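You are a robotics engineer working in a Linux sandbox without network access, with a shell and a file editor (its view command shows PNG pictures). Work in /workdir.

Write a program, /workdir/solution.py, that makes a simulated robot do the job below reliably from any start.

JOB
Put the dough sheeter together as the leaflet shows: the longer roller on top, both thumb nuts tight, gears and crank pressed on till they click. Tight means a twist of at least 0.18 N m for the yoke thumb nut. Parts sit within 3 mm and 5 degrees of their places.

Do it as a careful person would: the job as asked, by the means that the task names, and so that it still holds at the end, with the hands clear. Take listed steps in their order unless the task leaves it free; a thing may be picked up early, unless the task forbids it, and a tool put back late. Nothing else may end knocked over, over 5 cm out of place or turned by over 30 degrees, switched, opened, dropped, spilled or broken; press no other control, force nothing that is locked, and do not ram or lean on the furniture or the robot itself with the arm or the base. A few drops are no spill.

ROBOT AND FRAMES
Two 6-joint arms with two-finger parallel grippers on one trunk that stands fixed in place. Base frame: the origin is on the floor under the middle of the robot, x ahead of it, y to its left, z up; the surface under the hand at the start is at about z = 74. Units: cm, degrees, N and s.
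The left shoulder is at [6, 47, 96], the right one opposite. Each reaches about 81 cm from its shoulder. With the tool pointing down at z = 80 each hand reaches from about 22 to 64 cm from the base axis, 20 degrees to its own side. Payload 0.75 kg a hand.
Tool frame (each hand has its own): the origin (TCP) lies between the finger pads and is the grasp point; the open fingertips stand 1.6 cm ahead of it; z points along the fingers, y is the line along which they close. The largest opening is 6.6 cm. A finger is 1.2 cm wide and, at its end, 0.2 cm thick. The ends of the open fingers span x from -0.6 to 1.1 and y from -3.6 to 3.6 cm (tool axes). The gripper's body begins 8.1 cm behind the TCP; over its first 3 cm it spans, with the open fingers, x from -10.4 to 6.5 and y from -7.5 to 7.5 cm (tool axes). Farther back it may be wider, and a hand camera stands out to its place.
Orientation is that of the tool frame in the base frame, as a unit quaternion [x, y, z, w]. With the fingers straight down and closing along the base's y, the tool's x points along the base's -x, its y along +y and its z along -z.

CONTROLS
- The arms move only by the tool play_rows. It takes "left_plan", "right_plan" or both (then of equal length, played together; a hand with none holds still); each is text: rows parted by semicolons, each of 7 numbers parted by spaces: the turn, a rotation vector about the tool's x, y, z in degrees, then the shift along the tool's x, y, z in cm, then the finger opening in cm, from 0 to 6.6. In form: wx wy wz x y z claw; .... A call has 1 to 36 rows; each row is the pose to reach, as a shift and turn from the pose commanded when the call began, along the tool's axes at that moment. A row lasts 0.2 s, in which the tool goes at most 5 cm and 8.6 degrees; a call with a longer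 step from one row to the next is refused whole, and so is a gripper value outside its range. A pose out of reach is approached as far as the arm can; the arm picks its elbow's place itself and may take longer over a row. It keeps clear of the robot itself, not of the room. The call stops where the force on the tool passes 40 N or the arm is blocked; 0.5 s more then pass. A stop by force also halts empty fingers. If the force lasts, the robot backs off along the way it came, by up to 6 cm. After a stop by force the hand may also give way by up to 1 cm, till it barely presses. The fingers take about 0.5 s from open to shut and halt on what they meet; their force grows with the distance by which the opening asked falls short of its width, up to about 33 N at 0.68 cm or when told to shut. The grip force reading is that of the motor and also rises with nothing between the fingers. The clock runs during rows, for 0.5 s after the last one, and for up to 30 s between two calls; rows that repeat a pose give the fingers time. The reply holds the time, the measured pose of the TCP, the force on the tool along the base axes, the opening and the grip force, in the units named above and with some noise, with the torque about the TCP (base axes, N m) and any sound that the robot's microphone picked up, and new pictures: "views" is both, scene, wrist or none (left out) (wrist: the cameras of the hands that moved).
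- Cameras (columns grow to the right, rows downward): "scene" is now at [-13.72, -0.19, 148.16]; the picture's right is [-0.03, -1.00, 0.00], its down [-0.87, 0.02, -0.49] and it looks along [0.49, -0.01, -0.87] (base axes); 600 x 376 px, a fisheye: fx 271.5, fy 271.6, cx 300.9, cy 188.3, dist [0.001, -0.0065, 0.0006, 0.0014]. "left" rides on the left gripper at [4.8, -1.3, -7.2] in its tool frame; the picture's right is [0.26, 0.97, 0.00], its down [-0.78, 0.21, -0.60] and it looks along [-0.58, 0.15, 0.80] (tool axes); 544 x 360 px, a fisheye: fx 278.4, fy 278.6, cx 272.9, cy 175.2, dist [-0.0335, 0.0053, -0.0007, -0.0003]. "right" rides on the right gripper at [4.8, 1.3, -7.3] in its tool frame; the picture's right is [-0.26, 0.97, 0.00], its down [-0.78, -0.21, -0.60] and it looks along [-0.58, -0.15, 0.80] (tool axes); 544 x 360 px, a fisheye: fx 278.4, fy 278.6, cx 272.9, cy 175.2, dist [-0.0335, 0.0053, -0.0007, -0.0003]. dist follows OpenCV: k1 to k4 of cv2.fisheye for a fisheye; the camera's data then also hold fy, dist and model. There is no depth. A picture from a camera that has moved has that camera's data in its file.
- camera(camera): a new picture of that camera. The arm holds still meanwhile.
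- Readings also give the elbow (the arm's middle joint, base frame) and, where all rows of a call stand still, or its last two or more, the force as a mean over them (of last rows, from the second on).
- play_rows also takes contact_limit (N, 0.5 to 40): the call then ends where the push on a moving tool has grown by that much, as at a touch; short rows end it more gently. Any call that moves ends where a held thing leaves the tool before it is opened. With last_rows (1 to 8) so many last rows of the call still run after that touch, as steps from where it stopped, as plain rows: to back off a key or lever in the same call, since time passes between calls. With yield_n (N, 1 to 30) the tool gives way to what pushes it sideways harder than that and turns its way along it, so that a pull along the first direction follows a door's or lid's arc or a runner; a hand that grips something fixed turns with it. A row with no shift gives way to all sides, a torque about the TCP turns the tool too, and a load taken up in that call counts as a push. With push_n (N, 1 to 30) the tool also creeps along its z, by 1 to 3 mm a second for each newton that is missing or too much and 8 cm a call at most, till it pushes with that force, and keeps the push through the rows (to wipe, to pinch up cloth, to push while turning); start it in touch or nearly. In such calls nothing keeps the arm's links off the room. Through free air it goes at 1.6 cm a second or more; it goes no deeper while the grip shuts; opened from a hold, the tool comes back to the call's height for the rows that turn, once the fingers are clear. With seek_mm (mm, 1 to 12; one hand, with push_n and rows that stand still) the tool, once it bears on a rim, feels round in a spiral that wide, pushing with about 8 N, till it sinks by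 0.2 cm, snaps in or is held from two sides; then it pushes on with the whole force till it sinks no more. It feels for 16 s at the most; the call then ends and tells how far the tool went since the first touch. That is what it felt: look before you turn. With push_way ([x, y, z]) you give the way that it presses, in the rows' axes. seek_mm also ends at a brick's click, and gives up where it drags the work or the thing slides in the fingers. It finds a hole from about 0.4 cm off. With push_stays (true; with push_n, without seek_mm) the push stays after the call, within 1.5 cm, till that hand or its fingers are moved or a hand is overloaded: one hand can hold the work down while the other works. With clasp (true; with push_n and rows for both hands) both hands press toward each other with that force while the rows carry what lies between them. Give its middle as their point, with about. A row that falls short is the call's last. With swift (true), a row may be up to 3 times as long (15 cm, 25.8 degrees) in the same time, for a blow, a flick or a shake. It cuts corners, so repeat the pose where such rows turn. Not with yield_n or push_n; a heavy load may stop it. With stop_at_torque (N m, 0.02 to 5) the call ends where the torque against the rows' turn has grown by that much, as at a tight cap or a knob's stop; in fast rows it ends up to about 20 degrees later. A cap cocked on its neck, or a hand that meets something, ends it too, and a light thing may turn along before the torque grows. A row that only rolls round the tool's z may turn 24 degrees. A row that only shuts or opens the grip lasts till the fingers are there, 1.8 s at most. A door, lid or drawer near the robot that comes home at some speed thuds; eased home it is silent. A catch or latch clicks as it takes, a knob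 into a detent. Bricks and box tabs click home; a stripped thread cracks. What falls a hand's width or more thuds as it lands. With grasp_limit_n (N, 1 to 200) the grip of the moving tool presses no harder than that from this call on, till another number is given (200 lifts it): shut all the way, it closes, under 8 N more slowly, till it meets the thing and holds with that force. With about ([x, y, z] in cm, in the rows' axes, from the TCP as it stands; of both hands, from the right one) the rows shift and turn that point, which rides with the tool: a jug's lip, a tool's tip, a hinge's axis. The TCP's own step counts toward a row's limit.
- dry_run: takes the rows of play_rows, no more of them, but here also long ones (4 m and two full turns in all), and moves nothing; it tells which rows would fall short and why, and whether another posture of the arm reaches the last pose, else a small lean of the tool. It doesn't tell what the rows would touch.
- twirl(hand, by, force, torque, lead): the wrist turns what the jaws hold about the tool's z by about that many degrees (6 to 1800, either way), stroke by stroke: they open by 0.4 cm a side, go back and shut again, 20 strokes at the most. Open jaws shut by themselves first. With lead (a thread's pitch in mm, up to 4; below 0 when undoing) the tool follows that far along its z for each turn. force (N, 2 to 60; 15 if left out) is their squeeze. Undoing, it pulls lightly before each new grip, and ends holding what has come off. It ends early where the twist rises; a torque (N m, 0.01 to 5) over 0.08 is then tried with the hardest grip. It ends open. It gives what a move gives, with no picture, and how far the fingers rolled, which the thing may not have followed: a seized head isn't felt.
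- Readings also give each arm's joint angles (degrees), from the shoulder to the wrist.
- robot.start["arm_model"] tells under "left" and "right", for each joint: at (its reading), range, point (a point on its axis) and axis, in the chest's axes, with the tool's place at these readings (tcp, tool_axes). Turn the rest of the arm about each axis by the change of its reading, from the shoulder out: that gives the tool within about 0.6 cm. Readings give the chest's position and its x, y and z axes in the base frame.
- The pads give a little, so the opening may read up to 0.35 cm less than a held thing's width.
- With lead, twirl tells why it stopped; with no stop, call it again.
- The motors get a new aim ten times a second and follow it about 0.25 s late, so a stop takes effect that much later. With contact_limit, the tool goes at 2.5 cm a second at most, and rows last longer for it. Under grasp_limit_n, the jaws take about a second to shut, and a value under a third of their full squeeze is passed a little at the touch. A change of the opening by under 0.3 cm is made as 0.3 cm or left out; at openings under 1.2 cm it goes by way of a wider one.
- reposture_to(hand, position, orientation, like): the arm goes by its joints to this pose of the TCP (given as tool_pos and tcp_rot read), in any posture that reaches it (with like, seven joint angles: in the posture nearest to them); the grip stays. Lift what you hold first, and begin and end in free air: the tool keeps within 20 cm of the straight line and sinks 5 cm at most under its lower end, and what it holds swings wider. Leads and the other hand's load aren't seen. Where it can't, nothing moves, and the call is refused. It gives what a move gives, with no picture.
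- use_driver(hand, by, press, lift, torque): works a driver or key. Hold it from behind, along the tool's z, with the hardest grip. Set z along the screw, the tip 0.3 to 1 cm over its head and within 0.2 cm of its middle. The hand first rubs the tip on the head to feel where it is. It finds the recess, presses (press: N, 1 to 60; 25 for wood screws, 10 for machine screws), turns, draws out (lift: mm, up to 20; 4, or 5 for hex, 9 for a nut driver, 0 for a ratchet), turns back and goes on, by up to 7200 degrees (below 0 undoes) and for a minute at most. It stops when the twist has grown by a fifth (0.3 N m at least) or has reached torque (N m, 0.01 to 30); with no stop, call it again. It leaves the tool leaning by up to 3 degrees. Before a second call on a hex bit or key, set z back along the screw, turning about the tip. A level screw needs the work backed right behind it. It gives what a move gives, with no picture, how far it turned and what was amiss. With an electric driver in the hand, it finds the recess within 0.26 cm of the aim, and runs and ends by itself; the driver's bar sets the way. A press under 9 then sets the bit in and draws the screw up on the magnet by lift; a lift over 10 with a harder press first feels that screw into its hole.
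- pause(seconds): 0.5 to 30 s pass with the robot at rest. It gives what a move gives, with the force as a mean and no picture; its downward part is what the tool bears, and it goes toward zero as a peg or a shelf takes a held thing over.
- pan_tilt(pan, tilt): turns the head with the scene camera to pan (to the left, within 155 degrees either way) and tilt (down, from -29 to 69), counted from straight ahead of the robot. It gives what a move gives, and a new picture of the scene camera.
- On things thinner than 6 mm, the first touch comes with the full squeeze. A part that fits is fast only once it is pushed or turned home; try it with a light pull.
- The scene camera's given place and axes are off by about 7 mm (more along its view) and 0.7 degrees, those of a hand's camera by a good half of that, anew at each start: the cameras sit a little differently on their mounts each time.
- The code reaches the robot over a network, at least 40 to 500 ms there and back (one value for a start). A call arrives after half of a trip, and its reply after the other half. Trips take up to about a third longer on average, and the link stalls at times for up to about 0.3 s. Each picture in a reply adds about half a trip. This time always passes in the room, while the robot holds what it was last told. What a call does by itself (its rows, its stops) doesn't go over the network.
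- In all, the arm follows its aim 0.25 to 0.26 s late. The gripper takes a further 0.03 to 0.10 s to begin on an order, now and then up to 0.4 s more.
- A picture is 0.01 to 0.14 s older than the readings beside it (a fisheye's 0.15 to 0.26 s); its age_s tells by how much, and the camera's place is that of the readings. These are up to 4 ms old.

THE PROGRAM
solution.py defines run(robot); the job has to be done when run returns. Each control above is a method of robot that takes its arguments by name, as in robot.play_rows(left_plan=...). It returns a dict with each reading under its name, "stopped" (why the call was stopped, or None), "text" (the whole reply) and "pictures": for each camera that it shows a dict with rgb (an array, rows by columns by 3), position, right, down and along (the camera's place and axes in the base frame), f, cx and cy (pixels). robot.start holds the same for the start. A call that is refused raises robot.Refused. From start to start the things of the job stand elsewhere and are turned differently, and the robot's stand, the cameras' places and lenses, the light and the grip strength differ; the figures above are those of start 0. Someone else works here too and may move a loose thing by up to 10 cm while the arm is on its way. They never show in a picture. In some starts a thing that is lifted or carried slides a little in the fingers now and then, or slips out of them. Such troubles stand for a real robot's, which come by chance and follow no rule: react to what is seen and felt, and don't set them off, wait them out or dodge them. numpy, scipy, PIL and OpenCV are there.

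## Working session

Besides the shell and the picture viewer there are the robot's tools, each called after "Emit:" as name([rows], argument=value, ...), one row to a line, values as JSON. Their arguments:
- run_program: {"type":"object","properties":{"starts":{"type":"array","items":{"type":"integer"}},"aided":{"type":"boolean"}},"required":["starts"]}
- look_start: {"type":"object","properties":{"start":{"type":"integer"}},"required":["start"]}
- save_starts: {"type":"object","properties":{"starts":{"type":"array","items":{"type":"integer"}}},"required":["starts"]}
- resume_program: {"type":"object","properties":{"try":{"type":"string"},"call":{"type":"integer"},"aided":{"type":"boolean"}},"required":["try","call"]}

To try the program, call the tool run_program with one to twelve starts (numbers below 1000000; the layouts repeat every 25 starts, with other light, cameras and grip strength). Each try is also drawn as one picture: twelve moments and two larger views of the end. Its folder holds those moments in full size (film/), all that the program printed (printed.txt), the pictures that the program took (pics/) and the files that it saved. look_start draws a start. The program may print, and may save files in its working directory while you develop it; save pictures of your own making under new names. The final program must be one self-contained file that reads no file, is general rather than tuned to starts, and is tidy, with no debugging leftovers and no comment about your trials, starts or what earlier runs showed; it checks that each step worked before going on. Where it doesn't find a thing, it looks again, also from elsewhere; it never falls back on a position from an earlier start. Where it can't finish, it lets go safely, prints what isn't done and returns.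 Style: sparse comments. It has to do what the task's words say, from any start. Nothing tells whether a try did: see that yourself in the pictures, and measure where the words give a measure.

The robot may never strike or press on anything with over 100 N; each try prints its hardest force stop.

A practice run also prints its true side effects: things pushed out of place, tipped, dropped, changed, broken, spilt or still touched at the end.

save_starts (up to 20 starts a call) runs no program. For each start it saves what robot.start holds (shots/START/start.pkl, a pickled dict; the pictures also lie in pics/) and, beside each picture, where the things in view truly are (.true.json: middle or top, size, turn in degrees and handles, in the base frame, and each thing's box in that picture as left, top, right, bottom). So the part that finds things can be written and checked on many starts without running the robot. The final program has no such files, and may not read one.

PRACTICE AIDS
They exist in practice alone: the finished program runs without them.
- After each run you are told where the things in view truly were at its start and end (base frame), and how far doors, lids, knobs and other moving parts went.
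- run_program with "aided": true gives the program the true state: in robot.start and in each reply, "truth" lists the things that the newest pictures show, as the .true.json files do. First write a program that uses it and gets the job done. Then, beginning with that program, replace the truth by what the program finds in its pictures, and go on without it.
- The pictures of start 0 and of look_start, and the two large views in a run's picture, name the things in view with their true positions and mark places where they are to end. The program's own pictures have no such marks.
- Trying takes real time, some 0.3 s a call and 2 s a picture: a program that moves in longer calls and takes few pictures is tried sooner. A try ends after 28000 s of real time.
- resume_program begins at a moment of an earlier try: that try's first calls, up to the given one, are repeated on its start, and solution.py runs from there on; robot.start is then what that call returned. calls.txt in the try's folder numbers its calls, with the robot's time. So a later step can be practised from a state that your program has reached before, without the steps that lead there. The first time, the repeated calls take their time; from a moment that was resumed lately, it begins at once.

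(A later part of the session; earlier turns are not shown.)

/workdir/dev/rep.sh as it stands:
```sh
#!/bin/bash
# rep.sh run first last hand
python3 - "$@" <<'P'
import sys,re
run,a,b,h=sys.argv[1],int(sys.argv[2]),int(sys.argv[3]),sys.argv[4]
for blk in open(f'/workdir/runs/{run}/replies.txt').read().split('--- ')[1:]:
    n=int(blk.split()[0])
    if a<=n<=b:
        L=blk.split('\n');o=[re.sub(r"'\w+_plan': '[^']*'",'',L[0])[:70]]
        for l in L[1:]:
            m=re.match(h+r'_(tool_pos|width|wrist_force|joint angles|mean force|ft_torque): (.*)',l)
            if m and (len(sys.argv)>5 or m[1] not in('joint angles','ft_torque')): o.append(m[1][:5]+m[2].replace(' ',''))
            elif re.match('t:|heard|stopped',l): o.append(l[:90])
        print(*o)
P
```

Emit:
run_program(starts=[0,6,9,10,11,12,13,15,19,20,23,24])

```text
start 0: the program ran to its end; ended at 1726 s after 635 calls; force stops 0; side effects: none; picture: runs/035_start0/film.png
truly, at the start (base frame, cm): brass bottom bearing middle [28.8, 24.3, 74.7], turned 95.0 degrees; brass bottom bearing middle [27.6, 18.6, 74.7], turned 106.0 degrees; white middle bearing middle [52.1, 2.7, 75.9], turned 28.0 degrees; white middle bearing middle [23.3, -0.6, 75.9], turned 21.0 degrees; black top bearing middle [27.5, 10.7, 75.7], turned 163.0 degrees; black top bearing middle [61.3, 7.8, 75.7], turned -173.0 degrees; lower sheeter roller middle [42.8, 20.7, 76.6], turned 13.0 degrees; upper sheeter roller middle [50.5, 21.7, 76.6], turned -167.0 degrees; green sheeter yoke middle [50.6, -28.2, 74.5], turned -100.0 degrees; green sheeter yoke middle [37.8, -38.2, 74.5], turned -52.0 degrees; yoke thumb nut middle [66.1, -27.7, 74.6], turned -149.0 degrees; yoke thumb nut middle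 [43.8, -21.2, 74.6], turned 88.0 degrees; white sheeter gear middle [49.5, -54.8, 75.1], turned -161.0 degrees; red sheeter gear middle [32.7, -28.1, 75.1], turned 70.0 degrees; sheeter crank middle [57.7, -8.6, 75.0], turned 36.0 degrees; roller rest middle [46.4, 22.5, 74.7], turned -77.0 degrees
truly, at the end (base frame, cm): white middle bearing middle [40.0, -12.4, 83.5], turned -90.0 degrees; black top bearing middle [40.0, 2.4, 87.0], turned -90.0 degrees; black top bearing middle [40.0, -12.4, 87.0], turned -90.0 degrees; lower sheeter roller middle [40.0, -5.9, 81.6], turned -180.0 degrees; upper sheeter roller middle [40.0, -6.7, 85.3], turned -180.0 degrees; green sheeter yoke middle [40.0, -12.3, 89.3], turned -90.0 degrees; green sheeter yoke middle [40.1, 2.4, 89.3], turned 90.0 degrees; yoke thumb nut middle [37.3, -12.4, 90.4], turned -56.0 degrees; yoke thumb nut middle [37.3, 2.4, 90.4], turned 14.0 degrees; white sheeter gear middle [40.1, -14.8, 81.6], turned -180.0 degrees; red sheeter gear middle [40.0, -14.8, 85.3], turned -1.0 degrees; sheeter crank middle [39.5, -18.9, 82.4], turned -180.0 degrees
DONE
t 1725.8 cpu 133 views 117 MB 212

start 6: the program ran to its end; ended at 2507 s after 748 calls; force stops 1, the hardest at 42 N; side effects: none; picture: runs/035_start6/film.png
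truly, at the start (base frame, cm): brass bottom bearing middle [29.4, 39.0, 74.7], turned -30.0 degrees; brass bottom bearing middle [30.0, 46.4, 74.7], turned -77.0 degrees; white middle bearing middle [30.5, -5.6, 75.9], turned -84.0 degrees; white middle bearing middle [51.1, 19.7, 75.9], turned 86.0 degrees; black top bearing middle [37.2, 25.5, 75.7], turned -46.0 degrees; black top bearing middle [47.2, 25.0, 75.7], turned -148.0 degrees; lower sheeter roller middle [44.9, 41.9, 76.6], turned 8.0 degrees; upper sheeter roller middle [52.6, 42.3, 76.6], turned -172.0 degrees; green sheeter yoke middle [54.4, -38.8, 74.5], turned -11.0 degrees; green sheeter yoke middle [54.7, -13.5, 74.5], turned 156.0 degrees; yoke thumb nut middle [31.4, -15.5, 74.6], turned -33.0 degrees; yoke thumb nut middle [50.7, -31.5, 74.6], turned 89.0 degrees; white sheeter gear middle [51.0, -21.7, 75.1], turned -177.0 degrees; red sheeter gear middle [37.1, -28.5, 75.1], turned 76.0 degrees; sheeter crank middle [41.0, -8.4, 75.0], turned 49.0 degrees; roller rest middle [48.6, 43.4, 74.7], turned -82.0 degrees
truly, at the end (base frame, cm): brass bottom bearing middle [40.0, 2.6, 80.9], turned 90.0 degrees; white middle bearing middle [40.0, 2.5, 83.5], turned 90.0 degrees; black top bearing middle [40.0, 2.6, 87.0], turned 90.0 degrees; black top bearing middle [40.0, 17.4, 87.0], turned -90.0 degrees; lower sheeter roller middle [40.0, 9.0, 81.6], turned 0.0 degrees; upper sheeter roller middle [40.1, 8.3, 85.3], turned 0.0 degrees; green sheeter yoke middle [40.0, 17.4, 89.3], turned -91.0 degrees; green sheeter yoke middle [40.0, 2.6, 89.3], turned 90.0 degrees; yoke thumb nut middle [37.3, 17.4, 90.4], turned 40.0 degrees; yoke thumb nut middle [37.3, 2.6, 90.4], turned 66.0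 degrees; white sheeter gear middle [40.1, 0.1, 81.6], turned -180.0 degrees; red sheeter gear middle [31.2, 0.0, 75.1], turned -120.0 degrees; sheeter crank middle [41.0, -8.4, 75.0], turned 49.0 degrees; roller rest middle [48.6, 43.4, 74.7], turned -82.0 degrees
SETBACK red gear the red gear does not go in call 585
SETBACK red gear the red gear does not go in call 622
SETBACK red gear the red gear does not go in call 656
SETBACK red gear the red gear does not go in call 690
SETBACK red gear the red gear does not go in call 707
SETBACK red gear the red gear does not go in call 724
SETBACK red gear e tool passed its limit at 42 N (the readings are from after the stop) call 739
FAILED Setback('the right arm stopped: stopped in row 10 (right hand): the force on the tool passed its limit at 42 N (the readings are from after the stop); the commanded pose is now the measured one') call 739
t 2506.8 cpu 90 views 102 MB 205

start 9: the program ran to its end; ended at 1601 s after 670 calls; force stops 0; side effects: none; picture: runs/035_start9/film.png
truly, at the start (base frame, cm): brass bottom bearing middle [32.2, 26.6, 74.7], turned 85.0 degrees; brass bottom bearing middle [25.8, 4.9, 74.7], turned 105.0 degrees; white middle bearing middle [26.7, 41.5, 75.9], turned -173.0 degrees; white middle bearing middle [56.3, 22.1, 75.9], turned -46.0 degrees; black top bearing middle [24.1, 17.1, 75.7], turned -137.0 degrees; black top bearing middle [32.5, 15.0, 75.7], turned 85.0 degrees; lower sheeter roller middle [41.6, 23.4, 76.6], turned 0.0 degrees; upper sheeter roller middle [49.3, 22.6, 76.6], turned 180.0 degrees; green sheeter yoke middle [42.3, -25.1, 74.5], turned 58.0 degrees; green sheeter yoke middle [49.8, -14.4, 74.5], turned -165.0 degrees; yoke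 thumb nut middle [49.8, -39.7, 74.6], turned 46.0 degrees; yoke thumb nut middle [29.4, -34.9, 74.6], turned 137.0 degrees; white sheeter gear middle [28.7, -14.7, 75.1], turned 143.0 degrees; red sheeter gear middle [54.8, -22.9, 75.1], turned 16.0 degrees; sheeter crank middle [33.5, -25.1, 75.0], turned -95.0 degrees; roller rest middle [45.4, 24.3, 74.7], turned -90.0 degrees
truly, at the end (base frame, cm): black top bearing middle [40.0, -7.4, 87.0], turned -90.0 degrees; black top bearing middle [40.0, 7.4, 87.0], turned -90.0 degrees; lower sheeter roller middle [40.0, -0.9, 81.6], turned 0.0 degrees; upper sheeter roller middle [40.0, -1.7, 85.3], turned -180.0 degrees; green sheeter yoke middle [40.0, 7.4, 89.3], turned -90.0 degrees; green sheeter yoke middle [40.0, -7.4, 89.3], turned 90.0 degrees; yoke thumb nut middle [37.3, -7.4, 90.4], turned 110.0 degrees; yoke thumb nut middle [37.3, 7.4, 90.4], turned 98.0 degrees; white sheeter gear middle [40.0, -9.8, 81.6], turned 0.0 degrees; red sheeter gear middle [40.0, -9.8, 85.3], turned 0.0 degrees; sheeter crank middle [39.9, -13.9, 82.3], turned 180.0 degrees; roller rest middle [45.5, 24.3, 74.7], turned -90.0 degrees
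SETBACK right yoke m stopped: stopped in row 7 (right hand): the held thing left the tool call 348
DONE
t 1600.7 cpu 99 views 123 MB 217

start 10: the program ran to its end; ended at 1495 s after 665 calls; force stops 0; side effects: none; picture: runs/035_start10/film.png
truly, at the start (base frame, cm): brass bottom bearing middle [29.5, 24.8, 74.7], turned 178.0 degrees; brass bottom bearing middle [32.9, 15.5, 74.7], turned -16.0 degrees; white middle bearing middle [40.5, 26.7, 75.9], turned 54.0 degrees; white middle bearing middle [34.2, 20.7, 75.9], turned -91.0 degrees; black top bearing middle [30.3, 48.7, 75.7], turned -140.0 degrees; black top bearing middle [66.7, 25.5, 75.7], turned -170.0 degrees; lower sheeter roller middle [49.2, 36.3, 76.6], turned -9.0 degrees; upper sheeter roller middle [56.7, 34.5, 76.6], turned 171.0 degrees; green sheeter yoke middle [32.5, -12.3, 74.5], turned 118.0 degrees; green sheeter yoke middle [59.6, -14.1, 74.5], turned 79.0 degrees; yoke thumb nut middle [28.4, -20.0, 74.6], turned 28.0 degrees; yoke thumb nut middle [66.4, -26.6, 74.6], turned 0.0 degrees; white sheeter gear middle [32.1, 3.0, 75.1], turned -77.0 degrees; red sheeter gear middle [48.4, -27.5, 75.1], turned -153.0 degrees; sheeter crank middle [46.5, -13.6, 75.0], turned -9.0 degrees
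truly, at the end (base frame, cm): white middle bearing middle [45.0, -2.4, 83.5], turned -90.0 degrees; black top bearing middle [45.0, 12.4, 87.0], turned -90.0 degrees; black top bearing middle [45.0, -2.4, 87.0], turned -90.0 degrees; lower sheeter roller middle [45.0, 4.1, 81.6], turned 0.0 degrees; upper sheeter roller middle [45.0, 3.3, 85.3], turned -180.0 degrees; green sheeter yoke middle [45.1, 12.4, 89.3], turned 90.0 degrees; green sheeter yoke middle [45.1, -2.5, 89.3], turned 90.0 degrees; yoke thumb nut middle [42.3, 12.4, 90.4], turned 121.0 degrees; yoke thumb nut middle [42.3, -2.4, 90.4], turned -65.0 degrees; white sheeter gear middle [45.0, -4.8, 81.6], turned 180.0 degrees; red sheeter gear middle [45.0, -4.8, 85.3], turned -180.0 degrees; sheeter crank middle [45.0, -8.9, 82.3], turned 7.0 degrees; roller rest middle [53.1, 36.7, 74.7], turned -99.0 degrees
DONE
t 1495.3 cpu 103 views 104 MB 212

start 11: the program ran to its end; ended at 582 s after 239 calls; force stops 0; side effects: none; picture: runs/035_start11/film.png
truly, at the start (base frame, cm): brass bottom bearing middle [49.4, 11.5, 74.7], turned 56.0 degrees; brass bottom bearing middle [23.9, 18.5, 74.7], turned 42.0 degrees; white middle bearing middle [25.2, -4.6, 75.9], turned 27.0 degrees; white middle bearing middle [28.3, 49.9, 75.9], turned 99.0 degrees; black top bearing middle [24.2, 31.5, 75.7], turned -140.0 degrees; black top bearing middle [22.3, 49.2, 75.7], turned -20.0 degrees; lower sheeter roller middle [34.2, 32.5, 76.6], turned 7.0 degrees; upper sheeter roller middle [41.9, 32.7, 76.6], turned -173.0 degrees; green sheeter yoke middle [23.7, 3.8, 74.5], turned 168.0 degrees; green sheeter yoke middle [51.4, -39.6, 74.5], turned -21.0 degrees; yoke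 thumb nut middle [47.4, -15.9, 74.6], turned -91.0 degrees; yoke thumb nut middle [55.5, -18.7, 74.6], turned -79.0 degrees; white sheeter gear middle [41.6, -26.1, 75.1], turned -81.0 degrees; red sheeter gear middle [38.9, -40.3, 75.1], turned 145.0 degrees; sheeter crank middle [34.3, -15.5, 75.0], turned 53.0 degrees; roller rest middle [37.9, 33.9, 74.7], turned -83.0 degrees
truly, at the end (base frame, cm): brass bottom bearing middle [35.0, -2.4, 80.9], turned -90.0 degrees; white middle bearing middle [35.0, -2.5, 83.5], turned -90.0 degrees; black top bearing middle [35.0, 12.4, 87.0], turned -90.0 degrees; black top bearing middle [22.3, 49.2, 75.7], turned -20.0 degrees; lower sheeter roller middle [35.0, 3.9, 81.6], turned 0.0 degrees; upper sheeter roller middle [35.0, 3.1, 85.3], turned 0.0 degrees; green sheeter yoke middle [23.7, 3.8, 74.5], turned 168.0 degrees; green sheeter yoke middle [51.4, -39.6, 74.5], turned -21.0 degrees; yoke thumb nut middle [47.4, -15.9, 74.6], turned -91.0 degrees; white sheeter gear middle [41.6, -26.1, 75.1], turned -81.0 degrees; red sheeter gear middle [38.9, -40.3, 75.1], turned 145.0 degrees; sheeter crank middle [34.3, -15.5, 75.0], turned 53.0 degrees; roller rest middle [37.8, 33.9, 74.7], turned -83.0 degrees
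SETBACK left bottom bearing rm stopped: stopped in row 8 (left hand): the held thing left the tool call 75
SETBACK right top bearing the fingers did not get round the top bearing call 229
SETBACK right top bearing the left hand is caught call 230
SETBACK right top bearing the left hand is caught call 231
SETBACK right top bearing the left hand is caught call 232
SETBACK right top bearing the left hand is caught call 233
SETBACK right top bearing the left hand is caught call 234
SETBACK right top bearing the left hand is caught call 235
FAILED Setback('the left hand is caught') call 235
SETBACK the left hand is caught call 236
SETBACK the left hand is caught call 237
SETBACK the left hand is caught call 238
SETBACK the left hand is caught call 239
NOT CLEAR Setback('the left hand is caught')
t 581.5 cpu 65 views 60 MB 211

start 12: the program ran to its end; ended at 1447 s after 574 calls; force stops 0; side effects: none; picture: runs/035_start12/film.png
truly, at the start (base frame, cm): brass bottom bearing middle [30.8, 32.1, 74.7], turned -144.0 degrees; brass bottom bearing middle [28.7, -17.1, 74.7], turned 92.0 degrees; white middle bearing middle [23.8, 18.4, 75.9], turned 89.0 degrees; white middle bearing middle [40.6, 40.9, 75.9], turned 124.0 degrees; black top bearing middle [24.1, 39.0, 75.7], turned 105.0 degrees; black top bearing middle [28.0, 11.9, 75.7], turned 9.0 degrees; lower sheeter roller middle [44.4, 22.4, 76.6], turned -13.0 degrees; upper sheeter roller middle [51.7, 20.0, 76.6], turned 167.0 degrees; green sheeter yoke middle [46.2, -33.5, 74.5], turned -148.0 degrees; green sheeter yoke middle [57.3, -44.2, 74.5], turned 129.0 degrees; yoke thumb nut middle [68.5, -38.8, 74.6], turned 19.0 degrees; yoke thumb nut middle [53.8, -15.7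, 74.6], turned 27.0 degrees; white sheeter gear middle [22.3, -3.2, 75.1], turned 7.0 degrees; red sheeter gear middle [56.3, -27.9, 75.1], turned 74.0 degrees; sheeter crank middle [44.8, -23.7, 75.0], turned -179.0 degrees; roller rest middle [48.4, 22.5, 74.7], turned -103.0 degrees
truly, at the end (base frame, cm): black top bearing middle [40.0, -12.4, 87.0], turned -90.0 degrees; black top bearing middle [40.0, 2.5, 87.0], turned -90.0 degrees; lower sheeter roller middle [40.0, -5.9, 81.6], turned 0.0 degrees; upper sheeter roller middle [40.0, -6.7, 85.3], turned -180.0 degrees; green sheeter yoke middle [40.1, 2.5, 89.3], turned 90.0 degrees; green sheeter yoke middle [40.0, -12.4, 89.3], turned 90.0 degrees; yoke thumb nut middle [37.3, -12.4, 90.4], turned 109.0 degrees; yoke thumb nut middle [37.3, 2.4, 90.4], turned -64.0 degrees; white sheeter gear middle [40.0, -14.8, 81.6], turned 0.0 degrees; red sheeter gear middle [40.0, -14.7, 85.3], turned -180.0 degrees; sheeter crank middle [40.0, -18.9, 82.3], turned 174.0 degrees
DONE
t 1447.2 cpu 84 views 102 MB 214

start 13: the program ran to its end; ended at 2001 s after 813 calls; force stops 0; side effects: none; picture: runs/035_start13/film.png
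truly, at the start (base frame, cm): brass bottom bearing middle [30.8, 2.7, 74.7], turned -111.0 degrees; brass bottom bearing middle [42.8, 12.1, 74.7], turned -123.0 degrees; white middle bearing middle [60.4, 11.8, 75.9], turned 72.0 degrees; white middle bearing middle [65.6, 26.4, 75.9], turned -37.0 degrees; black top bearing middle [39.3, -0.7, 75.7], turned -146.0 degrees; black top bearing middle [41.0, 35.0, 75.7], turned 36.0 degrees; lower sheeter roller middle [48.8, 30.7, 76.6], turned 4.0 degrees; upper sheeter roller middle [56.5, 30.6, 76.6], turned -176.0 degrees; green sheeter yoke middle [48.9, -16.4, 74.5], turned -110.0 degrees; green sheeter yoke middle [40.0, -31.9, 74.5], turned -79.0 degrees; yoke thumb nut middle [38.6, -21.7, 74.6], turned -138.0 degrees; yoke thumb nut middle [37.2, -11.6, 74.6], turned 158.0 degrees; white sheeter gear middle [34.5, -38.6, 75.1], turned -134.0 degrees; red sheeter gear middle [62.1, -19.4, 75.1], turned 141.0 degrees; sheeter crank middle [59.3, -32.4, 75.0], turned -169.0 degrees; roller rest middle [52.5, 32.0, 74.7], turned -86.0 degrees
truly, at the end (base frame, cm): brass bottom bearing middle [50.0, -7.4, 80.9], turned -90.0 degrees; white middle bearing middle [50.0, -7.4, 83.5], turned 90.0 degrees; white middle bearing middle [50.0, 7.5, 83.5], turned -90.0 degrees; black top bearing middle [50.0, -7.4, 87.0], turned -90.0 degrees; black top bearing middle [50.0, 7.5, 87.0], turned -90.0 degrees; lower sheeter roller middle [50.0, -0.9, 81.6], turned 0.0 degrees; upper sheeter roller middle [50.0, -1.7, 85.3], turned 180.0 degrees; green sheeter yoke middle [50.1, -7.4, 89.3], turned 90.0 degrees; green sheeter yoke middle [50.1, 7.4, 89.3], turned 90.0 degrees; yoke thumb nut middle [47.3, -7.4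, 90.4], turned -34.0 degrees; yoke thumb nut middle [47.3, 7.4, 90.4], turned -177.0 degrees; white sheeter gear middle [50.0, -9.8, 81.6], turned 0.0 degrees; red sheeter gear middle [49.9, -9.8, 85.3], turned 1.0 degrees; sheeter crank middle [49.7, -13.9, 82.3], turned 180.0 degrees; roller rest middle [52.4, 31.9, 74.7], turned -86.0 degrees
DONE
t 2001.1 cpu 108 views 112 MB 206

start 15: the program ran to its end; ended at 1428 s after 574 calls; force stops 0; side effects: none; picture: runs/035_start15/film.png
truly, at the start (base frame, cm): brass bottom bearing middle [26.4, 0.1, 74.7], turned 89.0 degrees; brass bottom bearing middle [43.7, 15.0, 74.7], turned -13.0 degrees; white middle bearing middle [31.7, 17.6, 75.9], turned 160.0 degrees; white middle bearing middle [58.1, 18.3, 75.9], turned 11.0 degrees; black top bearing middle [30.4, 29.6, 75.7], turned 46.0 degrees; black top bearing middle [29.4, 41.1, 75.7], turned 78.0 degrees; lower sheeter roller middle [42.9, 30.8, 76.6], turned 8.0 degrees; upper sheeter roller middle [50.6, 31.1, 76.6], turned -172.0 degrees; green sheeter yoke middle [41.5, -40.0, 74.5], turned 166.0 degrees; green sheeter yoke middle [24.7, -38.0, 74.5], turned -101.0 degrees; yoke thumb nut middle [52.2, -36.0, 74.6], turned 67.0 degrees; yoke thumb nut middle [46.3, -15.1, 74.6], turned -163.0 degrees; white sheeter gear middle [53.6, -20.1, 75.1], turned -27.0 degrees; red sheeter gear middle [28.0, -23.7, 75.1], turned 15.0 degrees; sheeter crank middle [64.9, -25.0, 75.0], turned 39.0 degrees; roller rest middle [46.6, 32.2, 74.7], turned -82.0 degrees
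truly, at the end (base frame, cm): black top bearing middle [40.0, -7.4, 87.0], turned -90.0 degrees; black top bearing middle [40.0, 7.5, 87.0], turned -90.0 degrees; lower sheeter roller middle [40.0, -0.9, 81.6], turned 0.0 degrees; upper sheeter roller middle [39.9, -1.7, 85.3], turned -180.0 degrees; green sheeter yoke middle [39.9, 7.4, 89.3], turned 90.0 degrees; green sheeter yoke middle [40.1, -7.4, 89.3], turned 89.0 degrees; yoke thumb nut middle [37.3, -7.4, 90.4], turned 135.0 degrees; yoke thumb nut middle [37.3, 7.4, 90.4], turned 140.0 degrees; red sheeter gear middle [40.0, -9.7, 85.3], turned -180.0 degrees; sheeter crank middle [40.0, -13.9, 82.3], turned 2.0 degrees; roller rest middle [46.5, 32.2, 74.7], turned -83.0 degrees
DONE
t 1428.4 cpu 86 views 100 MB 211

start 19: the program ran to its end; ended at 1514 s after 603 calls; force stops 0; side effects: none; picture: runs/035_start19/film.png
truly, at the start (base frame, cm): brass bottom bearing middle [56.2, 4.7, 74.7], turned -104.0 degrees; brass bottom bearing middle [28.6, 28.0, 74.7], turned 116.0 degrees; white middle bearing middle [22.6, -8.9, 75.9], turned -23.0 degrees; white middle bearing middle [46.2, 6.3, 75.9], turned 123.0 degrees; black top bearing middle [37.5, 18.2, 75.7], turned 88.0 degrees; black top bearing middle [24.1, 1.8, 75.7], turned 155.0 degrees; lower sheeter roller middle [46.7, 22.7, 76.6], turned -2.0 degrees; upper sheeter roller middle [54.4, 21.8, 76.6], turned 178.0 degrees; green sheeter yoke middle [33.1, -24.5, 74.5], turned 96.0 degrees; green sheeter yoke middle [33.9, -41.2, 74.5], turned 52.0 degrees; yoke thumb nut middle [45.6, -32.6, 74.6], turned 166.0 degrees; yoke thumb nut middle [47.8, -43.3, 74.6], turned 17.0 degrees; white sheeter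 gear middle [38.9, 5.9, 75.1], turned -41.0 degrees; red sheeter gear middle [55.1, -18.8, 75.1], turned -75.0 degrees; sheeter crank middle [65.2, -49.3, 75.0], turned -1.0 degrees; roller rest middle [50.6, 23.6, 74.7], turned -92.0 degrees
truly, at the end (base frame, cm): black top bearing middle [40.0, -17.4, 87.0], turned -90.0 degrees; lower sheeter roller middle [40.0, -10.9, 81.6], turned 0.0 degrees; upper sheeter roller middle [40.0, -11.7, 85.3], turned 180.0 degrees; green sheeter yoke middle [39.9, -17.4, 89.3], turned 90.0 degrees; green sheeter yoke middle [40.0, -2.6, 89.3], turned -89.0 degrees; yoke thumb nut middle [37.3, -17.4, 90.4], turned -110.0 degrees; yoke thumb nut middle [37.3, -2.6, 90.4], turned -7.0 degrees; white sheeter gear middle [40.0, -19.7, 81.6], turned 0.0 degrees; sheeter crank middle [40.0, -23.9, 82.3], turned 1.0 degrees
DONE
t 1514.2 cpu 97 views 113 MB 217

start 20: the program ran to its end; ended at 1476 s after 567 calls; force stops 0; side effects: none; picture: runs/035_start20/film.png
truly, at the start (base frame, cm): brass bottom bearing middle [33.0, 32.3, 74.7], turned -170.0 degrees; brass bottom bearing middle [58.9, 3.9, 74.7], turned 21.0 degrees; white middle bearing middle [28.1, 9.4, 75.9], turned -5.0 degrees; white middle bearing middle [50.0, 13.6, 75.9], turned -89.0 degrees; black top bearing middle [24.8, 40.5, 75.7], turned 24.0 degrees; black top bearing middle [40.5, 13.9, 75.7], turned -107.0 degrees; lower sheeter roller middle [45.9, 30.4, 76.6], turned -10.0 degrees; upper sheeter roller middle [53.3, 28.3, 76.6], turned 170.0 degrees; green sheeter yoke middle [25.9, -17.9, 74.5], turned 94.0 degrees; green sheeter yoke middle [42.3, -17.2, 74.5], turned 131.0 degrees; yoke thumb nut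 middle [56.2, -28.8, 74.6], turned 150.0 degrees; yoke thumb nut middle [46.4, -40.5, 74.6], turned -149.0 degrees; white sheeter gear middle [25.4, -6.0, 75.1], turned 161.0 degrees; red sheeter gear middle [37.3, -42.6, 75.1], turned 47.0 degrees; sheeter crank middle [45.5, -32.0, 75.0], turned -68.0 degrees; roller rest middle [49.8, 30.6, 74.7], turned -100.0 degrees
truly, at the end (base frame, cm): white middle bearing middle [40.0, -7.5, 83.5], turned -90.0 degrees; black top bearing middle [40.0, 7.4, 87.0], turned -90.0 degrees; black top bearing middle [40.0, -7.4, 87.0], turned -90.0 degrees; lower sheeter roller middle [40.0, -0.9, 81.6], turned 0.0 degrees; upper sheeter roller middle [40.0, -1.7, 85.3], turned -180.0 degrees; green sheeter yoke middle [39.9, -7.5, 89.3], turned -90.0 degrees; green sheeter yoke middle [40.0, 7.3, 89.3], turned 90.0 degrees; yoke thumb nut middle [37.3, -7.4, 90.4], turned -127.0 degrees; yoke thumb nut middle [37.3, 7.4, 90.4], turned -23.0 degrees; white sheeter gear middle [40.0, -9.8, 81.6], turned 180.0 degrees; red sheeter gear middle [40.0, -9.8, 85.3], turned -180.0 degrees; sheeter crank middle [40.0, -13.9, 82.3], turned 1.0 degrees; roller rest middle [49.5, 30.7, 74.7], turned -100.0 degrees
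DONE
t 1476.3 cpu 76 views 99 MB 213

start 23: the program ran to its end; ended at 2009 s after 783 calls; force stops 0; side effects: none; picture: runs/035_start23/film.png
truly, at the start (base frame, cm): brass bottom bearing middle [30.2, -13.9, 74.7], turned 18.0 degrees; brass bottom bearing middle [31.4, -27.1, 74.7], turned -66.0 degrees; white middle bearing middle [41.9, 31.5, 75.9], turned -96.0 degrees; white middle bearing middle [38.7, 18.7, 75.9], turned -130.0 degrees; black top bearing middle [29.4, 21.3, 75.7], turned 4.0 degrees; black top bearing middle [63.7, -1.0, 75.7], turned -175.0 degrees; lower sheeter roller middle [52.2, 14.2, 76.6], turned 11.0 degrees; upper sheeter roller middle [59.9, 14.9, 76.6], turned -169.0 degrees; green sheeter yoke middle [61.9, -45.8, 74.5], turned 61.0 degrees; green sheeter yoke middle [64.0, -25.1, 74.5], turned 169.0 degrees; yoke thumb nut middle [56.8, -29.0, 74.6], turned 3.0 degrees; yoke thumb nut middle [62.3, -57.9, 74.6], turned -83.0 degrees; white sheeter gear middle [42.9, -42.0, 75.1], turned 29.0 degrees; red sheeter gear middle [47.3, -33.5, 75.1], turned -55.0 degrees; sheeter crank middle [30.0, -46.5, 75.0], turned 170.0 degrees; roller rest middle [55.8, 15.8, 74.7], turned -79.0 degrees
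truly, at the end (base frame, cm): brass bottom bearing middle [45.0, -22.4, 80.9], turned 90.0 degrees; white middle bearing middle [45.0, -7.6, 83.5], turned 90.0 degrees; white middle bearing middle [45.0, -22.4, 83.5], turned -90.0 degrees; black top bearing middle [45.0, -7.6, 87.0], turned -90.0 degrees; black top bearing middle [45.0, -22.4, 87.0], turned 90.0 degrees; lower sheeter roller middle [45.0, -15.9, 81.6], turned -180.0 degrees; upper sheeter roller middle [45.0, -16.7, 85.3], turned 180.0 degrees; green sheeter yoke middle [45.0, -7.6, 89.3], turned 91.0 degrees; green sheeter yoke middle [45.1, -22.3, 89.3], turned 90.0 degrees; yoke thumb nut middle [42.3, -7.6, 90.4], turned 85.0 degrees; yoke thumb nut middle [42.3, -22.4, 90.4], turned 42.0 degrees; white sheeter gear middle [45.0, -24.8, 81.6], turned 180.0 degrees; red sheeter gear middle [45.0, -24.8, 85.3], turned 0.0 degrees; sheeter crank middle [45.0, -28.9, 82.3], turned 1.0 degrees
SETBACK lower roller the lower roller does not go down call 186
SETBACK right top bearing the top bearing cannot be reached call 405
DONE
t 2009.3 cpu 197 views 151 MB 208

start 24: the program ran to its end; ended at 2072 s after 703 calls; force stops 0; side effects: none; picture: runs/035_start24/film.png
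truly, at the start (base frame, cm): brass bottom bearing middle [51.2, 20.5, 74.7], turned 91.0 degrees; brass bottom bearing middle [21.7, 49.6, 74.7], turned -90.0 degrees; white middle bearing middle [32.4, 38.8, 75.9], turned 110.0 degrees; white middle bearing middle [27.7, 30.2, 75.9], turned 18.0 degrees; black top bearing middle [28.0, 14.7, 75.7], turned 57.0 degrees; black top bearing middle [23.7, 38.0, 75.7], turned 33.0 degrees; lower sheeter roller middle [46.8, 42.1, 76.6], turned 20.0 degrees; upper sheeter roller middle [54.3, 44.0, 76.6], turned -160.0 degrees; green sheeter yoke middle [54.7, 7.5, 74.5], turned 34.0 degrees; green sheeter yoke middle [51.5, -18.4, 74.5], turned 117.0 degrees; yoke thumb nut middle [36.4, -7.5, 74.6], turned -53.0 degrees; yoke thumb nut middle [48.1, -9.3, 74.6], turned 23.0 degrees; white sheeter gear middle [35.2, -16.8, 75.1], turned 66.0 degrees; red sheeter gear middle [26.0, -4.1, 75.1], turned 81.0 degrees; sheeter crank middle [43.2, -31.6, 75.0], turned -115.0 degrees; dough sheeter leaflet middle [74.3, 2.2, 87.3], turned -99.0 degrees
truly, at the end (base frame, cm): brass bottom bearing middle [40.0, 2.6, 80.9], turned -90.0 degrees; white middle bearing middle [40.0, 2.6, 83.5], turned -90.0 degrees; black top bearing middle [40.0, 17.5, 87.0], turned 90.0 degrees; black top bearing middle [40.0, 2.6, 87.0], turned -90.0 degrees; lower sheeter roller middle [40.0, 9.1, 81.6], turned 0.0 degrees; upper sheeter roller middle [40.0, 8.3, 85.3], turned 180.0 degrees; green sheeter yoke middle [40.1, 2.6, 89.3], turned 90.0 degrees; green sheeter yoke middle [40.1, 17.4, 89.3], turned -90.0 degrees; yoke thumb nut middle [37.3, 17.4, 90.4], turned 27.0 degrees; yoke thumb nut middle [37.3, 2.6, 90.4], turned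 4.0 degrees; white sheeter gear middle [40.0, 0.2, 81.6], turned 180.0 degrees; red sheeter gear middle [40.0, 0.2, 85.3], turned 0.0 degrees; sheeter crank middle [40.0, -3.9, 82.3], turned 179.0 degrees; roller rest middle [50.2, 44.3, 74.7], turned -70.0 degrees
SETBACK right yoke the yoke cannot be reached call 304
SETBACK right yoke the yoke cannot be reached call 328
SETBACK right yoke the yoke cannot be reached call 354
SETBACK white gear the white gear does not go in call 641
DONE
t 2071.8 cpu 204 views 136 MB 228
```

```bash
cd /workdir; sed -n '/checkpoint s12/,$p' runs/035_start6/log.txt | cut -c1-200 | head -90
```

```text
== checkpoint s12 after call 515
white gear cost 0.03 right direct [ 51.28 -21.07  75.13] t 1390.8 call 515
  [view 89 table]
  hover [0.03 0.01 0.01 0.06 0.01 0.17] 12.46 16
  at part [-0.03  0.04  0.03 -0.44  0.71  0.05] open 4.46
  width 1.91 of 2.06 z [-0.05 -0.14 -0.99] [-3.4 -2.5 -0.1]
  [view 90 hold]
  hold  [ 0.07 -0.02 -0.   -0.04  0.1   0.33] q 0.66 | loose [ 0.09 -0.01 -0.06 -0.08  0.78  0.43] 0.66
  [view 91 hold]
  hold  [ 0.02 -0.   -0.01 -0.1   0.02 -0.08] q 0.64 | loose [ 0.08  0.04 -0.21 -0.44  0.64 -0.27] 0.67
  frame [ 0.    0.02  0.01 -0.02  0.02  0.  ] q 0.65 80.45
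  short -0.0 z [-0.08  0.99 -0.13] right
  lined up [-0.2  -2.35 -0.12  0.21  0.35  0.78]
  feel 2.0 left 1.72 [ 0.14 -1.72 -0.21  0.07  0.67 -0.09] [-5.  -8.7  4.3]
  feel 2.0 left 1.45 [ 0.11 -1.45 -0.11 -0.32  0.37 -0.02] [ 1.3  0.3 -2.7]
  press 9 [-2.79  5.88  0.28] [-0.05 -0.03 -0.06  0.02  0.33  0.3 ] []
  press 16 [-2.91 14.92  1.22] [-0.06 -0.03 -0.06  0.1   0.33  0.2 ] []
  press 21 [-2.34 18.7   1.43] [-0.05  0.09 -0.04  0.22  0.46 -0.15] ['snap']
  down -0.1 [-0.03  0.1  -0.06  0.26  0.51 -0.28] [ 1.4  0.1 -0.1]
  [view 92 seated]
  frame [ 0.01  0.03  0.01 -0.02  0.02  0.01] q 0.65 80.11
  seated 0.66 137.73 0.41 short 0.08
== checkpoint s13 after call 543
red gear cost 0.0 right direct [ 37.41 -28.1   75.09] t 1451.3 call 543
  [view 93 table]
  hover [ 0.16 -0.    0.01 -0.04 -0.02  0.08] 12.88 16
  at part [-0.17  0.05 -0.1  -0.22  0.14  0.12] open 4.46
  width 1.98 of 2.06 z [-0.01 -0.01 -1.  ] [ 2.8  0.9 -0.4]
  [view 94 hold]
  hold  [-0.02 -0.01 -0.01 -0.   -0.07 -0.12] q 0.67 | loose [ 0.03  0.01 -0.11  0.37 -1.49 -0.21] 0.69
  [view 95 hold]
  hold  [ 0.01  0.   -0.01 -0.04  0.05  0.07] q 0.65 | loose [ 0.03  0.01 -0.07 -0.17  0.27  0.02] 0.65
  frame [ 0.06 -0.07 -0.04 -0.07 -0.19  0.15] q 0.73 108.36
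  short -0.0 z [-0.01  1.    0.01] right
  lined up [ 0.   -3.85 -0.    0.07 -0.17  0.01]
  feel 3.5 left 3.16 [ 0.1  -3.16 -0.06 -0.02  0.19  0.01] [-3.2 -4.8  2.8]
  feel 0.95 left 2.02 [ 1.78 -2.02 -0.31 -0.12  0.49 -2.27] [ -3.5 -13.6   2.8]
  feel 0.95 left 1.96 [ 1.61 -1.96 -0.42 -0.45  5.22 -2.67] [ 2.9 -6.4 -5. ]
  feel 0.95 left 1.92 [ 1.62 -1.92 -0.32 -0.37  8.22 -2.45] [ 0.4 -8.9 -5.3]
  feel 0.95 left 1.92 [ 1.57 -1.92 -0.43 -0.39 11.85 -2.58] [ 1.5 -7.3 -5.3]
  feel 0.95 left 1.88 [ 1.53 -1.88 -0.53 -0.61 15.8  -2.47] [ 2.2 -6.9 -5.7]
  feel 0.95 left 1.88 [ 1.6  -1.88 -0.39 -0.43 10.23 -2.59] [ 2.7 -5.7 -5.2]
SETBACK red gear the red gear does not go in call 585
  [view 96 hold]
  hold  [-0.12  0.02 -0.01  0.01  0.05  0.3 ] q 0.3 | loose [-0.01 -0.01 -0.25  0.96 22.21 -1.61] 0.34
  frame [-0.03  0.04  0.01  0.07 -0.27 -0.17] q 0.74 251.5
  short -0.0 z [-0.02  1.   -0.01] right
  lined up [ 0.35 -4.09  0.04  0.7   0.26 -0.62]
  feel 3.5 left 3.22 [ 0.47 -3.22 -0.09  0.35  0.56 -0.69] [-0.7 -3.4  1.8]
  feel 3.5 left 3.29 [ 0.28 -3.29 -0.29 -0.29  0.44 -0.42] [ 0.  -2.  -4.1]
  feel 3.5 left 3.13 [ 0.41 -3.13 -0.25 -0.16  0.33 -0.56] [ 1.8  1.1 -4. ]
  feel 0.95 left 1.11 [ 1.27 -1.11 -0.12  0.21  0.76 -1.76] [-0.2 -2.3  2.7]
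  feel 0.95 left 1.27 [ 1.24 -1.27 -0.18  0.25  5.36 -2.16] [ 4.5  0.4 -4.8]
  feel 0.95 left 1.24 [ 1.28 -1.24  0.11  0.39  8.21 -1.73] [ 3.8 -0.8 -3.1]
  feel 0.95 left 1.31 [ 1.18 -1.31 -0.26 -0.03 12.06 -1.76] [ 2.8 -1.5 -4.7]
  feel 0.95 left 1.29 [ 1.2  -1.29 -0.24  0.03 15.52 -1.78] [ 4.1 -1.  -4.9]
  feel 0.95 left 1.24 [ 1.21 -1.24 -0.2  -0.05 10.49 -1.93] [ 3.5 -1.  -4.5]
SETBACK red gear the red gear does not go in call 622
  [view 97 hold]
  hold  [-0.03  0.   -0.01  0.05 -0.03 -0.3 ] q 0.26 | loose [-0.04 -0.   -0.06  0.58 -2.83 -0.81] 0.3
  frame [ 0.01  0.06 -0.01 -0.08  0.04  0.01] q 0.67 96.48
  short -0.0 z [-0.01  1.   -0.01] right
  lined up [ 0.3  -4.06  0.03  0.44  0.36 -0.29]
  feel 3.5 left 3.13 [ 0.48 -3.13 -0.02  0.33  0.36 -0.49] [-1.4 -1.5  2.1]
  feel 0.95 left 1.81 [ 1.84 -1.81 -0.26 -0.12  0.51 -2.49] [ 0.7 -6.8  0.1]
  feel 0.95 left 1.76 [ 1.73 -1.76 -0.37 -0.48  5.35 -2.6 ] [ 4.6 -4.9 -5.6]
  feel 0.95 left 1.79 [ 1.76 -1.79 -0.38 -0.48  8.36 -2.81] [ 3.2 -3.2 -7.2]
  feel 0.95 left 1.8 [ 1.76 -1.8  -0.43 -0.45 11.8  -2.91] [ 5.9 -2.7 -9.2]
  feel 0.95 left 1.85 [ 1.74 -1.85 -0.48 -0.61 15.21 -2.87] [  5.5  -1.2 -10.1]
  feel 0.95 left 1.85 [ 1.81 -1.85 -0.31 -0.46  9.99 -2.88] [ 4.  -4.6 -7.4]
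SETBACK red gear the red gear does not go in call 656
  [view 98 hold]
  hold  [-0.02 -0.01 -0.    0.11 -0.    0.01] q 0.33 | loose [  0.15  -0.04   0.42   0.46 -25.63   0.17] 0.34
  frame [ 0.02  0.01 -0.01  0.   -0.07 -0.05] q 0.64 111.15
  short -0.0 z [-0.02  1.   -0.  ] right
  lined up [ 0.23 -4.07 -0.01  0.72  0.03 -0.07]
  feel 3.5 left 3.04 [ 0.48 -3.04  0.21  0.4   0.4  -0.4 ] [-0.5 -3.  -2.7]
  feel 0.95 left 1.17 [ 1.29 -1.17 -0.33 -0.13  0.78 -1.9 ] [-0.4 -4.   0.5]
  feel 0.95 left 1.37 [ 1.23 -1.37 -0.39 -0.33  5.33 -2.3 ] [ 6.   0.  -9.2]
  feel 0.95 left 1.47 [ 1.17 -1.47 -0.4  -0.51  7.95 -2.15] [  6.1   1.3 -10.6]
  feel 0.95 left 1.39 [ 1.15 -1.39 -0.48 -0.66 11.37 -2.02] [  4.   -0.8 -11.8]
  feel 0.95 left 1.39 [ 1.1  -1.39 -0.58 -0.81 15.   -2.05] [ 2.6 -0.4 -9.9]
  feel 0.95 left 1.37 [ 1.15 -1.37 -0.47 -0.65  9.87 -2.01] [  3.1  -1.1 -10.4]
SETBACK red gear the red gear does not go in call 690
  [view 99 hold]
  hold  [-0.04 -0.01 -0.    0.08 -0.02 -0.15] q 0.28 | loose [ -0.38  -0.03   0.67   0.23 -37.28  -0.17] 0.32
  frame [ 0.04  0.05  0.    0.04 -0.06 -0.04] q 0.7 177.74
  short -0.0 z [-0.02  1.    0.  ] right
  lined up [ 0.29 -4.2  -0.    0.7   0.12 -0.16]
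  feel 3.5 left 3.69 [ 0.94 -3.69 -0.3  -0.23  0.42 -1.12] [-2.7 -7.8  1.5]
```

```bash
cd /workdir; sed -n '/checkpoint s7/,$p' runs/035_start11/log.txt | cut -c1-200 | head -12; dev/rep.sh 035_start11 220 232 left j
```

```text
== checkpoint s7 after call 222
right top bearing cost 2.8 left direct [22.81 48.96 75.7 ] t 546.7 call 222
  [view 60 table]
  hover [0.06 0.06 0.01 0.07 0.11 1.03] 12.15 16
  at part [-0.81 -0.25  3.09 -0.36  1.63 -2.27] open 4.1
SETBACK right top bearing the fingers did not get round the top bearing call 229
SETBACK right top bearing the left hand is caught call 230
SETBACK right top bearing the left hand is caught call 231
SETBACK right top bearing the left hand is caught call 232
SETBACK right top bearing the left hand is caught call 233
SETBACK right top bearing the left hand is caught call 234
SETBACK right top bearing the left hand is caught call 235
220 play_rows {, 'grasp_limit_n': 200} t: 544.0 tool_[35.55,12.79,88.75] wrist[-0.2,-0.8,1.6] mean [0.47,-0.61,3.84] ft_to[0.09,0.04,-0.01] width2.79 joint[49.9,25.4,0.0,87.9,-1.8,68.5,47.5]
221 play_rows {} t: 546.7 tool_[35.7,12.64,94.34] wrist[0.1,-0.3,-2.6] mean [0.82,-0.02,-2.11] ft_to[-0.11,-0.05,0.0] width2.79 joint[50.0,21.9,0.0,82.1,-1.9,77.2,47.3]
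222 camera {'camera': 'left'}
223 play_rows {} t: 551.3 tool_[22.76,50.51,83.01] wrist[3.3,0.9,-0.7] mean [2.86,0.83,-1.15] ft_to[-0.09,0.12,-0.04] width3.5 joint[-23.4,-5.4,0.0,149.1,13.1,49.2,31.6]
224 camera {'camera': 'left'}
225 play_rows {, 'grasp_limit_n': 200} t: 553.2 tool_[22.77,50.53,83.01] wrist[2.7,1.0,-0.8] mean [2.62,0.97,-0.91] ft_to[-0.08,0.08,-0.02] width4.11 joint[-23.4,-5.5,0.0,149.2,13.1,49.0,31.6]
226 play_rows {, 'contact_limit': 20} t: 555.5 tool_[22.48,49.77,79.74] wrist[1.1,0.8,2.0] ft_to[-0.07,0.08,-0.05] width4.11 joint[-21.7,1.7,0.0,151.7,16.2,39.4,29.5]
227 play_rows {} t: 556.7 tool_[21.81,49.69,80.4] wrist[0.1,0.5,1.6] ft_to[-0.09,0.09,0.02] width4.11 joint[-22.0,0.0,0.0,151.7,14.7,42.4,30.6]
228 play_rows {} t: 558.0 tool_[21.75,49.64,80.86] wrist[-1.2,0.0,1.9] ft_to[-0.06,0.12,-0.01] width4.11 joint[-21.7,-1.3,0.0,151.7,14.1,43.6,31.2]
229 play_rows {} t: 559.2 tool_[21.65,49.39,80.82] wrist[-0.2,0.6,2.1] ft_to[-0.02,0.12,0.0] width4.11 joint[-20.9,-1.1,0.0,151.7,14.1,43.8,31.1]
230 play_rows {} t: 561.3 tool_[22.94,51.2,86.5] wrist[0.3,-0.1,-2.7] mean [0.07,-0.39,-2.84] ft_to[0.03,-0.12,0.09] width4.11 joint[-25.3,-12.1,0.0,146.1,11.7,58.3,32.1]
231 play_rows {} t: 563.5 tool_[22.81,51.16,86.54] wrist[1.3,0.8,1.2] mean [0.74,0.88,1.6] ft_to[-0.02,0.03,-0.05] width4.11 joint[-25.4,-12.5,0.0,146.3,11.7,58.4,32.2]
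232 play_rows {} t: 565.8 tool_[22.76,51.14,86.54] wrist[0.1,2.0,0.7] mean [0.26,0.0,1.43] ft_to[-0.08,0.08,-0.03] width4.11 joint[-25.6,-12.3,0.0,146.2,11.9,58.7,32.0]
```

```bash
cd /workdir; awk '/^--- 226 /,/^--- 227 /' runs/035_start11/replies.txt | cut -c1-300; dev/rep.sh 035_start6 570 582 right j; awk '/^--- 578 /,/^--- 579 /' runs/035_start6/replies.txt | cut -c1-400
```

```text
--- 226 play_rows {'left_plan': '-0.3646 0.4259 0.0608 0.1422 0.0360 0.2912 4.1000;-0.4774 0. ... -0.0688 0.0167 5.2051 4.1000;-0.3748 0.8586 -0.6534 -0.0936 0.0120 5.6850 4.1000', 'contact_limit': 20}
t: 555.5
left_tool_pos: [22.48, 49.77, 79.74]
left_tcp_rot: [-0.532, 0.836, -0.069, -0.115]
left_wrist_force: [1.1, 0.8, 2.0]
left_ft_torque: [-0.07, 0.08, -0.05]
left_width: 4.11
left_finger_force: 0.0
left_joint angles: [-21.7, 1.7, 0.0, 151.7, 16.2, 39.4, 29.5]
left_elbow: [12.31, 49.49, 125.79]
left hand out of reach, approached as far as the arm can: row 5 (row 5: the arm would meet the robot's body; short by 0.4 cm and 0.0 degrees)
right_tool_pos: [27.78, -48.44, 105.93]
right_tcp_rot: [-0.664, 0.74, -0.067, 0.085]
right_wrist_force: [-0.8, 0.6, 0.7]
right_ft_torque: [-0.03, 0.02, -0.05]
right_width: 2.82
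right_finger_force: 0.1
right_joint angles: [-5.5, -35.1, 0.0, 122.3, 1.9, 80.5, -89.4]
right_elbow: [-6.29, -45.8, 123.99]
left joints allow a turn about the tool's z of: [110.0, 0.0]
chest position: [0.0, -0.02, 96.0]
chest axes: [[1.0, 0.0, 0.0], [0.0, 1.0, 0.0], [0.0, 0.0, 1.0]]
head pan, tilt: [0.1, 50.1]
--- 227 play_rows {'left_plan': '-0.4375 0.2056 0.3298 0.4784 0.2804 -1.2919 4.1000;-1.2644 0 ...  0.4968 0.4259 -0.8092 4.1000;-1.9284 0.6573 -0.2905 0.3772 0.4885 0.1056 4.1000'}
570 play_rows {} t: 1558.0 tool_[41.5,-3.54,85.36] wrist[4.8,-3.2,-5.2] ft_to[-0.16,-0.05,-0.1] width1.91 joint[34.1,49.3,0.0,100.0,122.5,72.6,124.3]
571 play_rows {} t: 1566.1 tool_[41.55,-3.51,85.33] wrist[-0.4,-8.8,1.4] ft_to[-0.02,-0.06,0.09] width1.91 joint[34.0,49.5,0.0,99.5,122.0,72.8,118.7]
572 play_rows {} t: 1574.1 tool_[41.49,-3.49,85.13] wrist[4.3,-4.6,-5.0] ft_to[0.11,-0.05,0.0] width1.91 joint[34.1,49.7,0.0,99.8,122.6,72.8,129.1]
573 play_rows {} t: 1582.2 tool_[41.45,-3.49,84.99] wrist[1.5,-7.3,-5.3] ft_to[0.06,-0.04,0.09] width1.91 joint[34.2,49.5,0.0,100.0,122.3,72.2,139.1]
574 play_rows {} t: 1589.7 tool_[41.59,-3.54,85.06] wrist[-1.2,-9.9,-3.5] ft_to[-0.1,-0.02,0.02] width1.91 joint[34.0,49.4,0.0,99.6,121.5,72.0,139.7]
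575 play_rows {} t: 1597.1 tool_[41.52,-3.51,85.25] wrist[4.2,-4.3,-5.2] ft_to[-0.12,-0.05,0.06] width1.91 joint[34.1,49.3,0.0,99.9,122.2,72.3,129.7]
576 play_rows {} t: 1604.5 tool_[41.52,-3.49,85.47] wrist[5.8,-4.1,-4.9] ft_to[-0.03,-0.03,-0.03] width1.91 joint[34.2,49.1,0.0,100.1,122.7,72.6,119.8]
577 play_rows {} t: 1612.0 tool_[41.58,-3.45,85.43] wrist[-0.6,-9.2,1.2] ft_to[-0.05,0.0,0.06] width1.91 joint[34.0,49.6,0.0,99.5,122.1,73.0,115.1]
578 play_rows {} t: 1619.4 tool_[41.55,-3.45,85.17] wrist[3.3,-6.6,-4.2] ft_to[0.04,-0.02,-0.01] width1.91 joint[34.1,49.9,0.0,99.6,122.6,73.0,124.7]
579 play_rows {} t: 1626.7 tool_[41.47,-3.48,85.14] wrist[6.0,-3.5,-4.6] ft_to[0.07,-0.04,0.0] width1.91 joint[34.2,49.7,0.0,99.9,122.7,72.8,133.6]
580 play_rows {} t: 1633.9 tool_[41.41,-3.46,84.93] wrist[2.2,-6.9,-5.7] ft_to[0.09,-0.04,0.07] width1.91 joint[34.2,49.5,0.0,99.9,122.0,71.9,143.2]
581 play_rows {} t: 1641.1 tool_[41.55,-3.5,85.16] wrist[0.9,-8.9,-4.2] ft_to[0.02,-0.02,0.1] width1.91 joint[34.0,49.4,0.0,99.7,121.9,72.2,135.5]
582 play_rows {} t: 1648.4 tool_[41.52,-3.47,85.36] wrist[7.4,-2.6,-6.8] ft_to[-0.19,-0.04,-0.09] width1.91 joint[34.2,49.3,0.0,100.0,122.5,72.5,126.0]
--- 578 play_rows {'right_plan': '0.0000 0.0000 0.2893 0.0000 0.0000 0.0000 0.0000;0.0000 -0.0 ... -0.1409 -0.9649 0.0800 0.0000;0.5589 0.1695 9.1995 -0.1361 -0.9958 0.0838 0.0000'}
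t: 1619.4
left_tool_pos: [28.43, 48.46, 106.4]
left_tcp_rot: [0.77, -0.626, 0.102, -0.07]
left_wrist_force: [0.6, 0.0, -0.4]
left_ft_torque: [-0.01, -0.03, 0.02]
left_width: 4.19
left_finger_force: 0.0
left_joint angles: [-6.1, -35.0, 0.0, 121.6, 2.7, 79.4, 95.5]
left_elbow: [-6.31, 45.7, 124.01]
right_tool_pos: [41.55, -3.45, 85.17]
right_tcp_rot: [-0.7, 0.07, 0.045, 0.709]
right_wrist_force: [3.3, -6.6, -4.2]
right_ft_torque: [0.04, -0.02, -0.01]
right_width: 1.91
right_finger_force: 32.5
right_joint angles: [34.1, 49.9, 0.0, 99.6, 122.6, 73.0, 124.7]
right_elbow: [28.2, -32.01, 110.8]
right joints allow a turn about the tool's z of: [50.0, -300.0]
chest position: [0.02, -0.02, 96.0]
chest axes: [[1.0, 0.0, -0.0001], [0.0, 1.0, 0.0001], [0.0001, -0.0001, 1.0]]
head pan, tilt: [0.1, 49.9]
--- 579 play_rows {'right_plan': '-0.0000 0.0000 0.2835 0.0000 0.0000 0.0000 0.0000;-0.0247 0. ... .1718 0.0138 -0.0060 0.0000;-0.0078 0.0932 9.4015 -0.1803 -0.0019 -0.0100 0.0000'}
```

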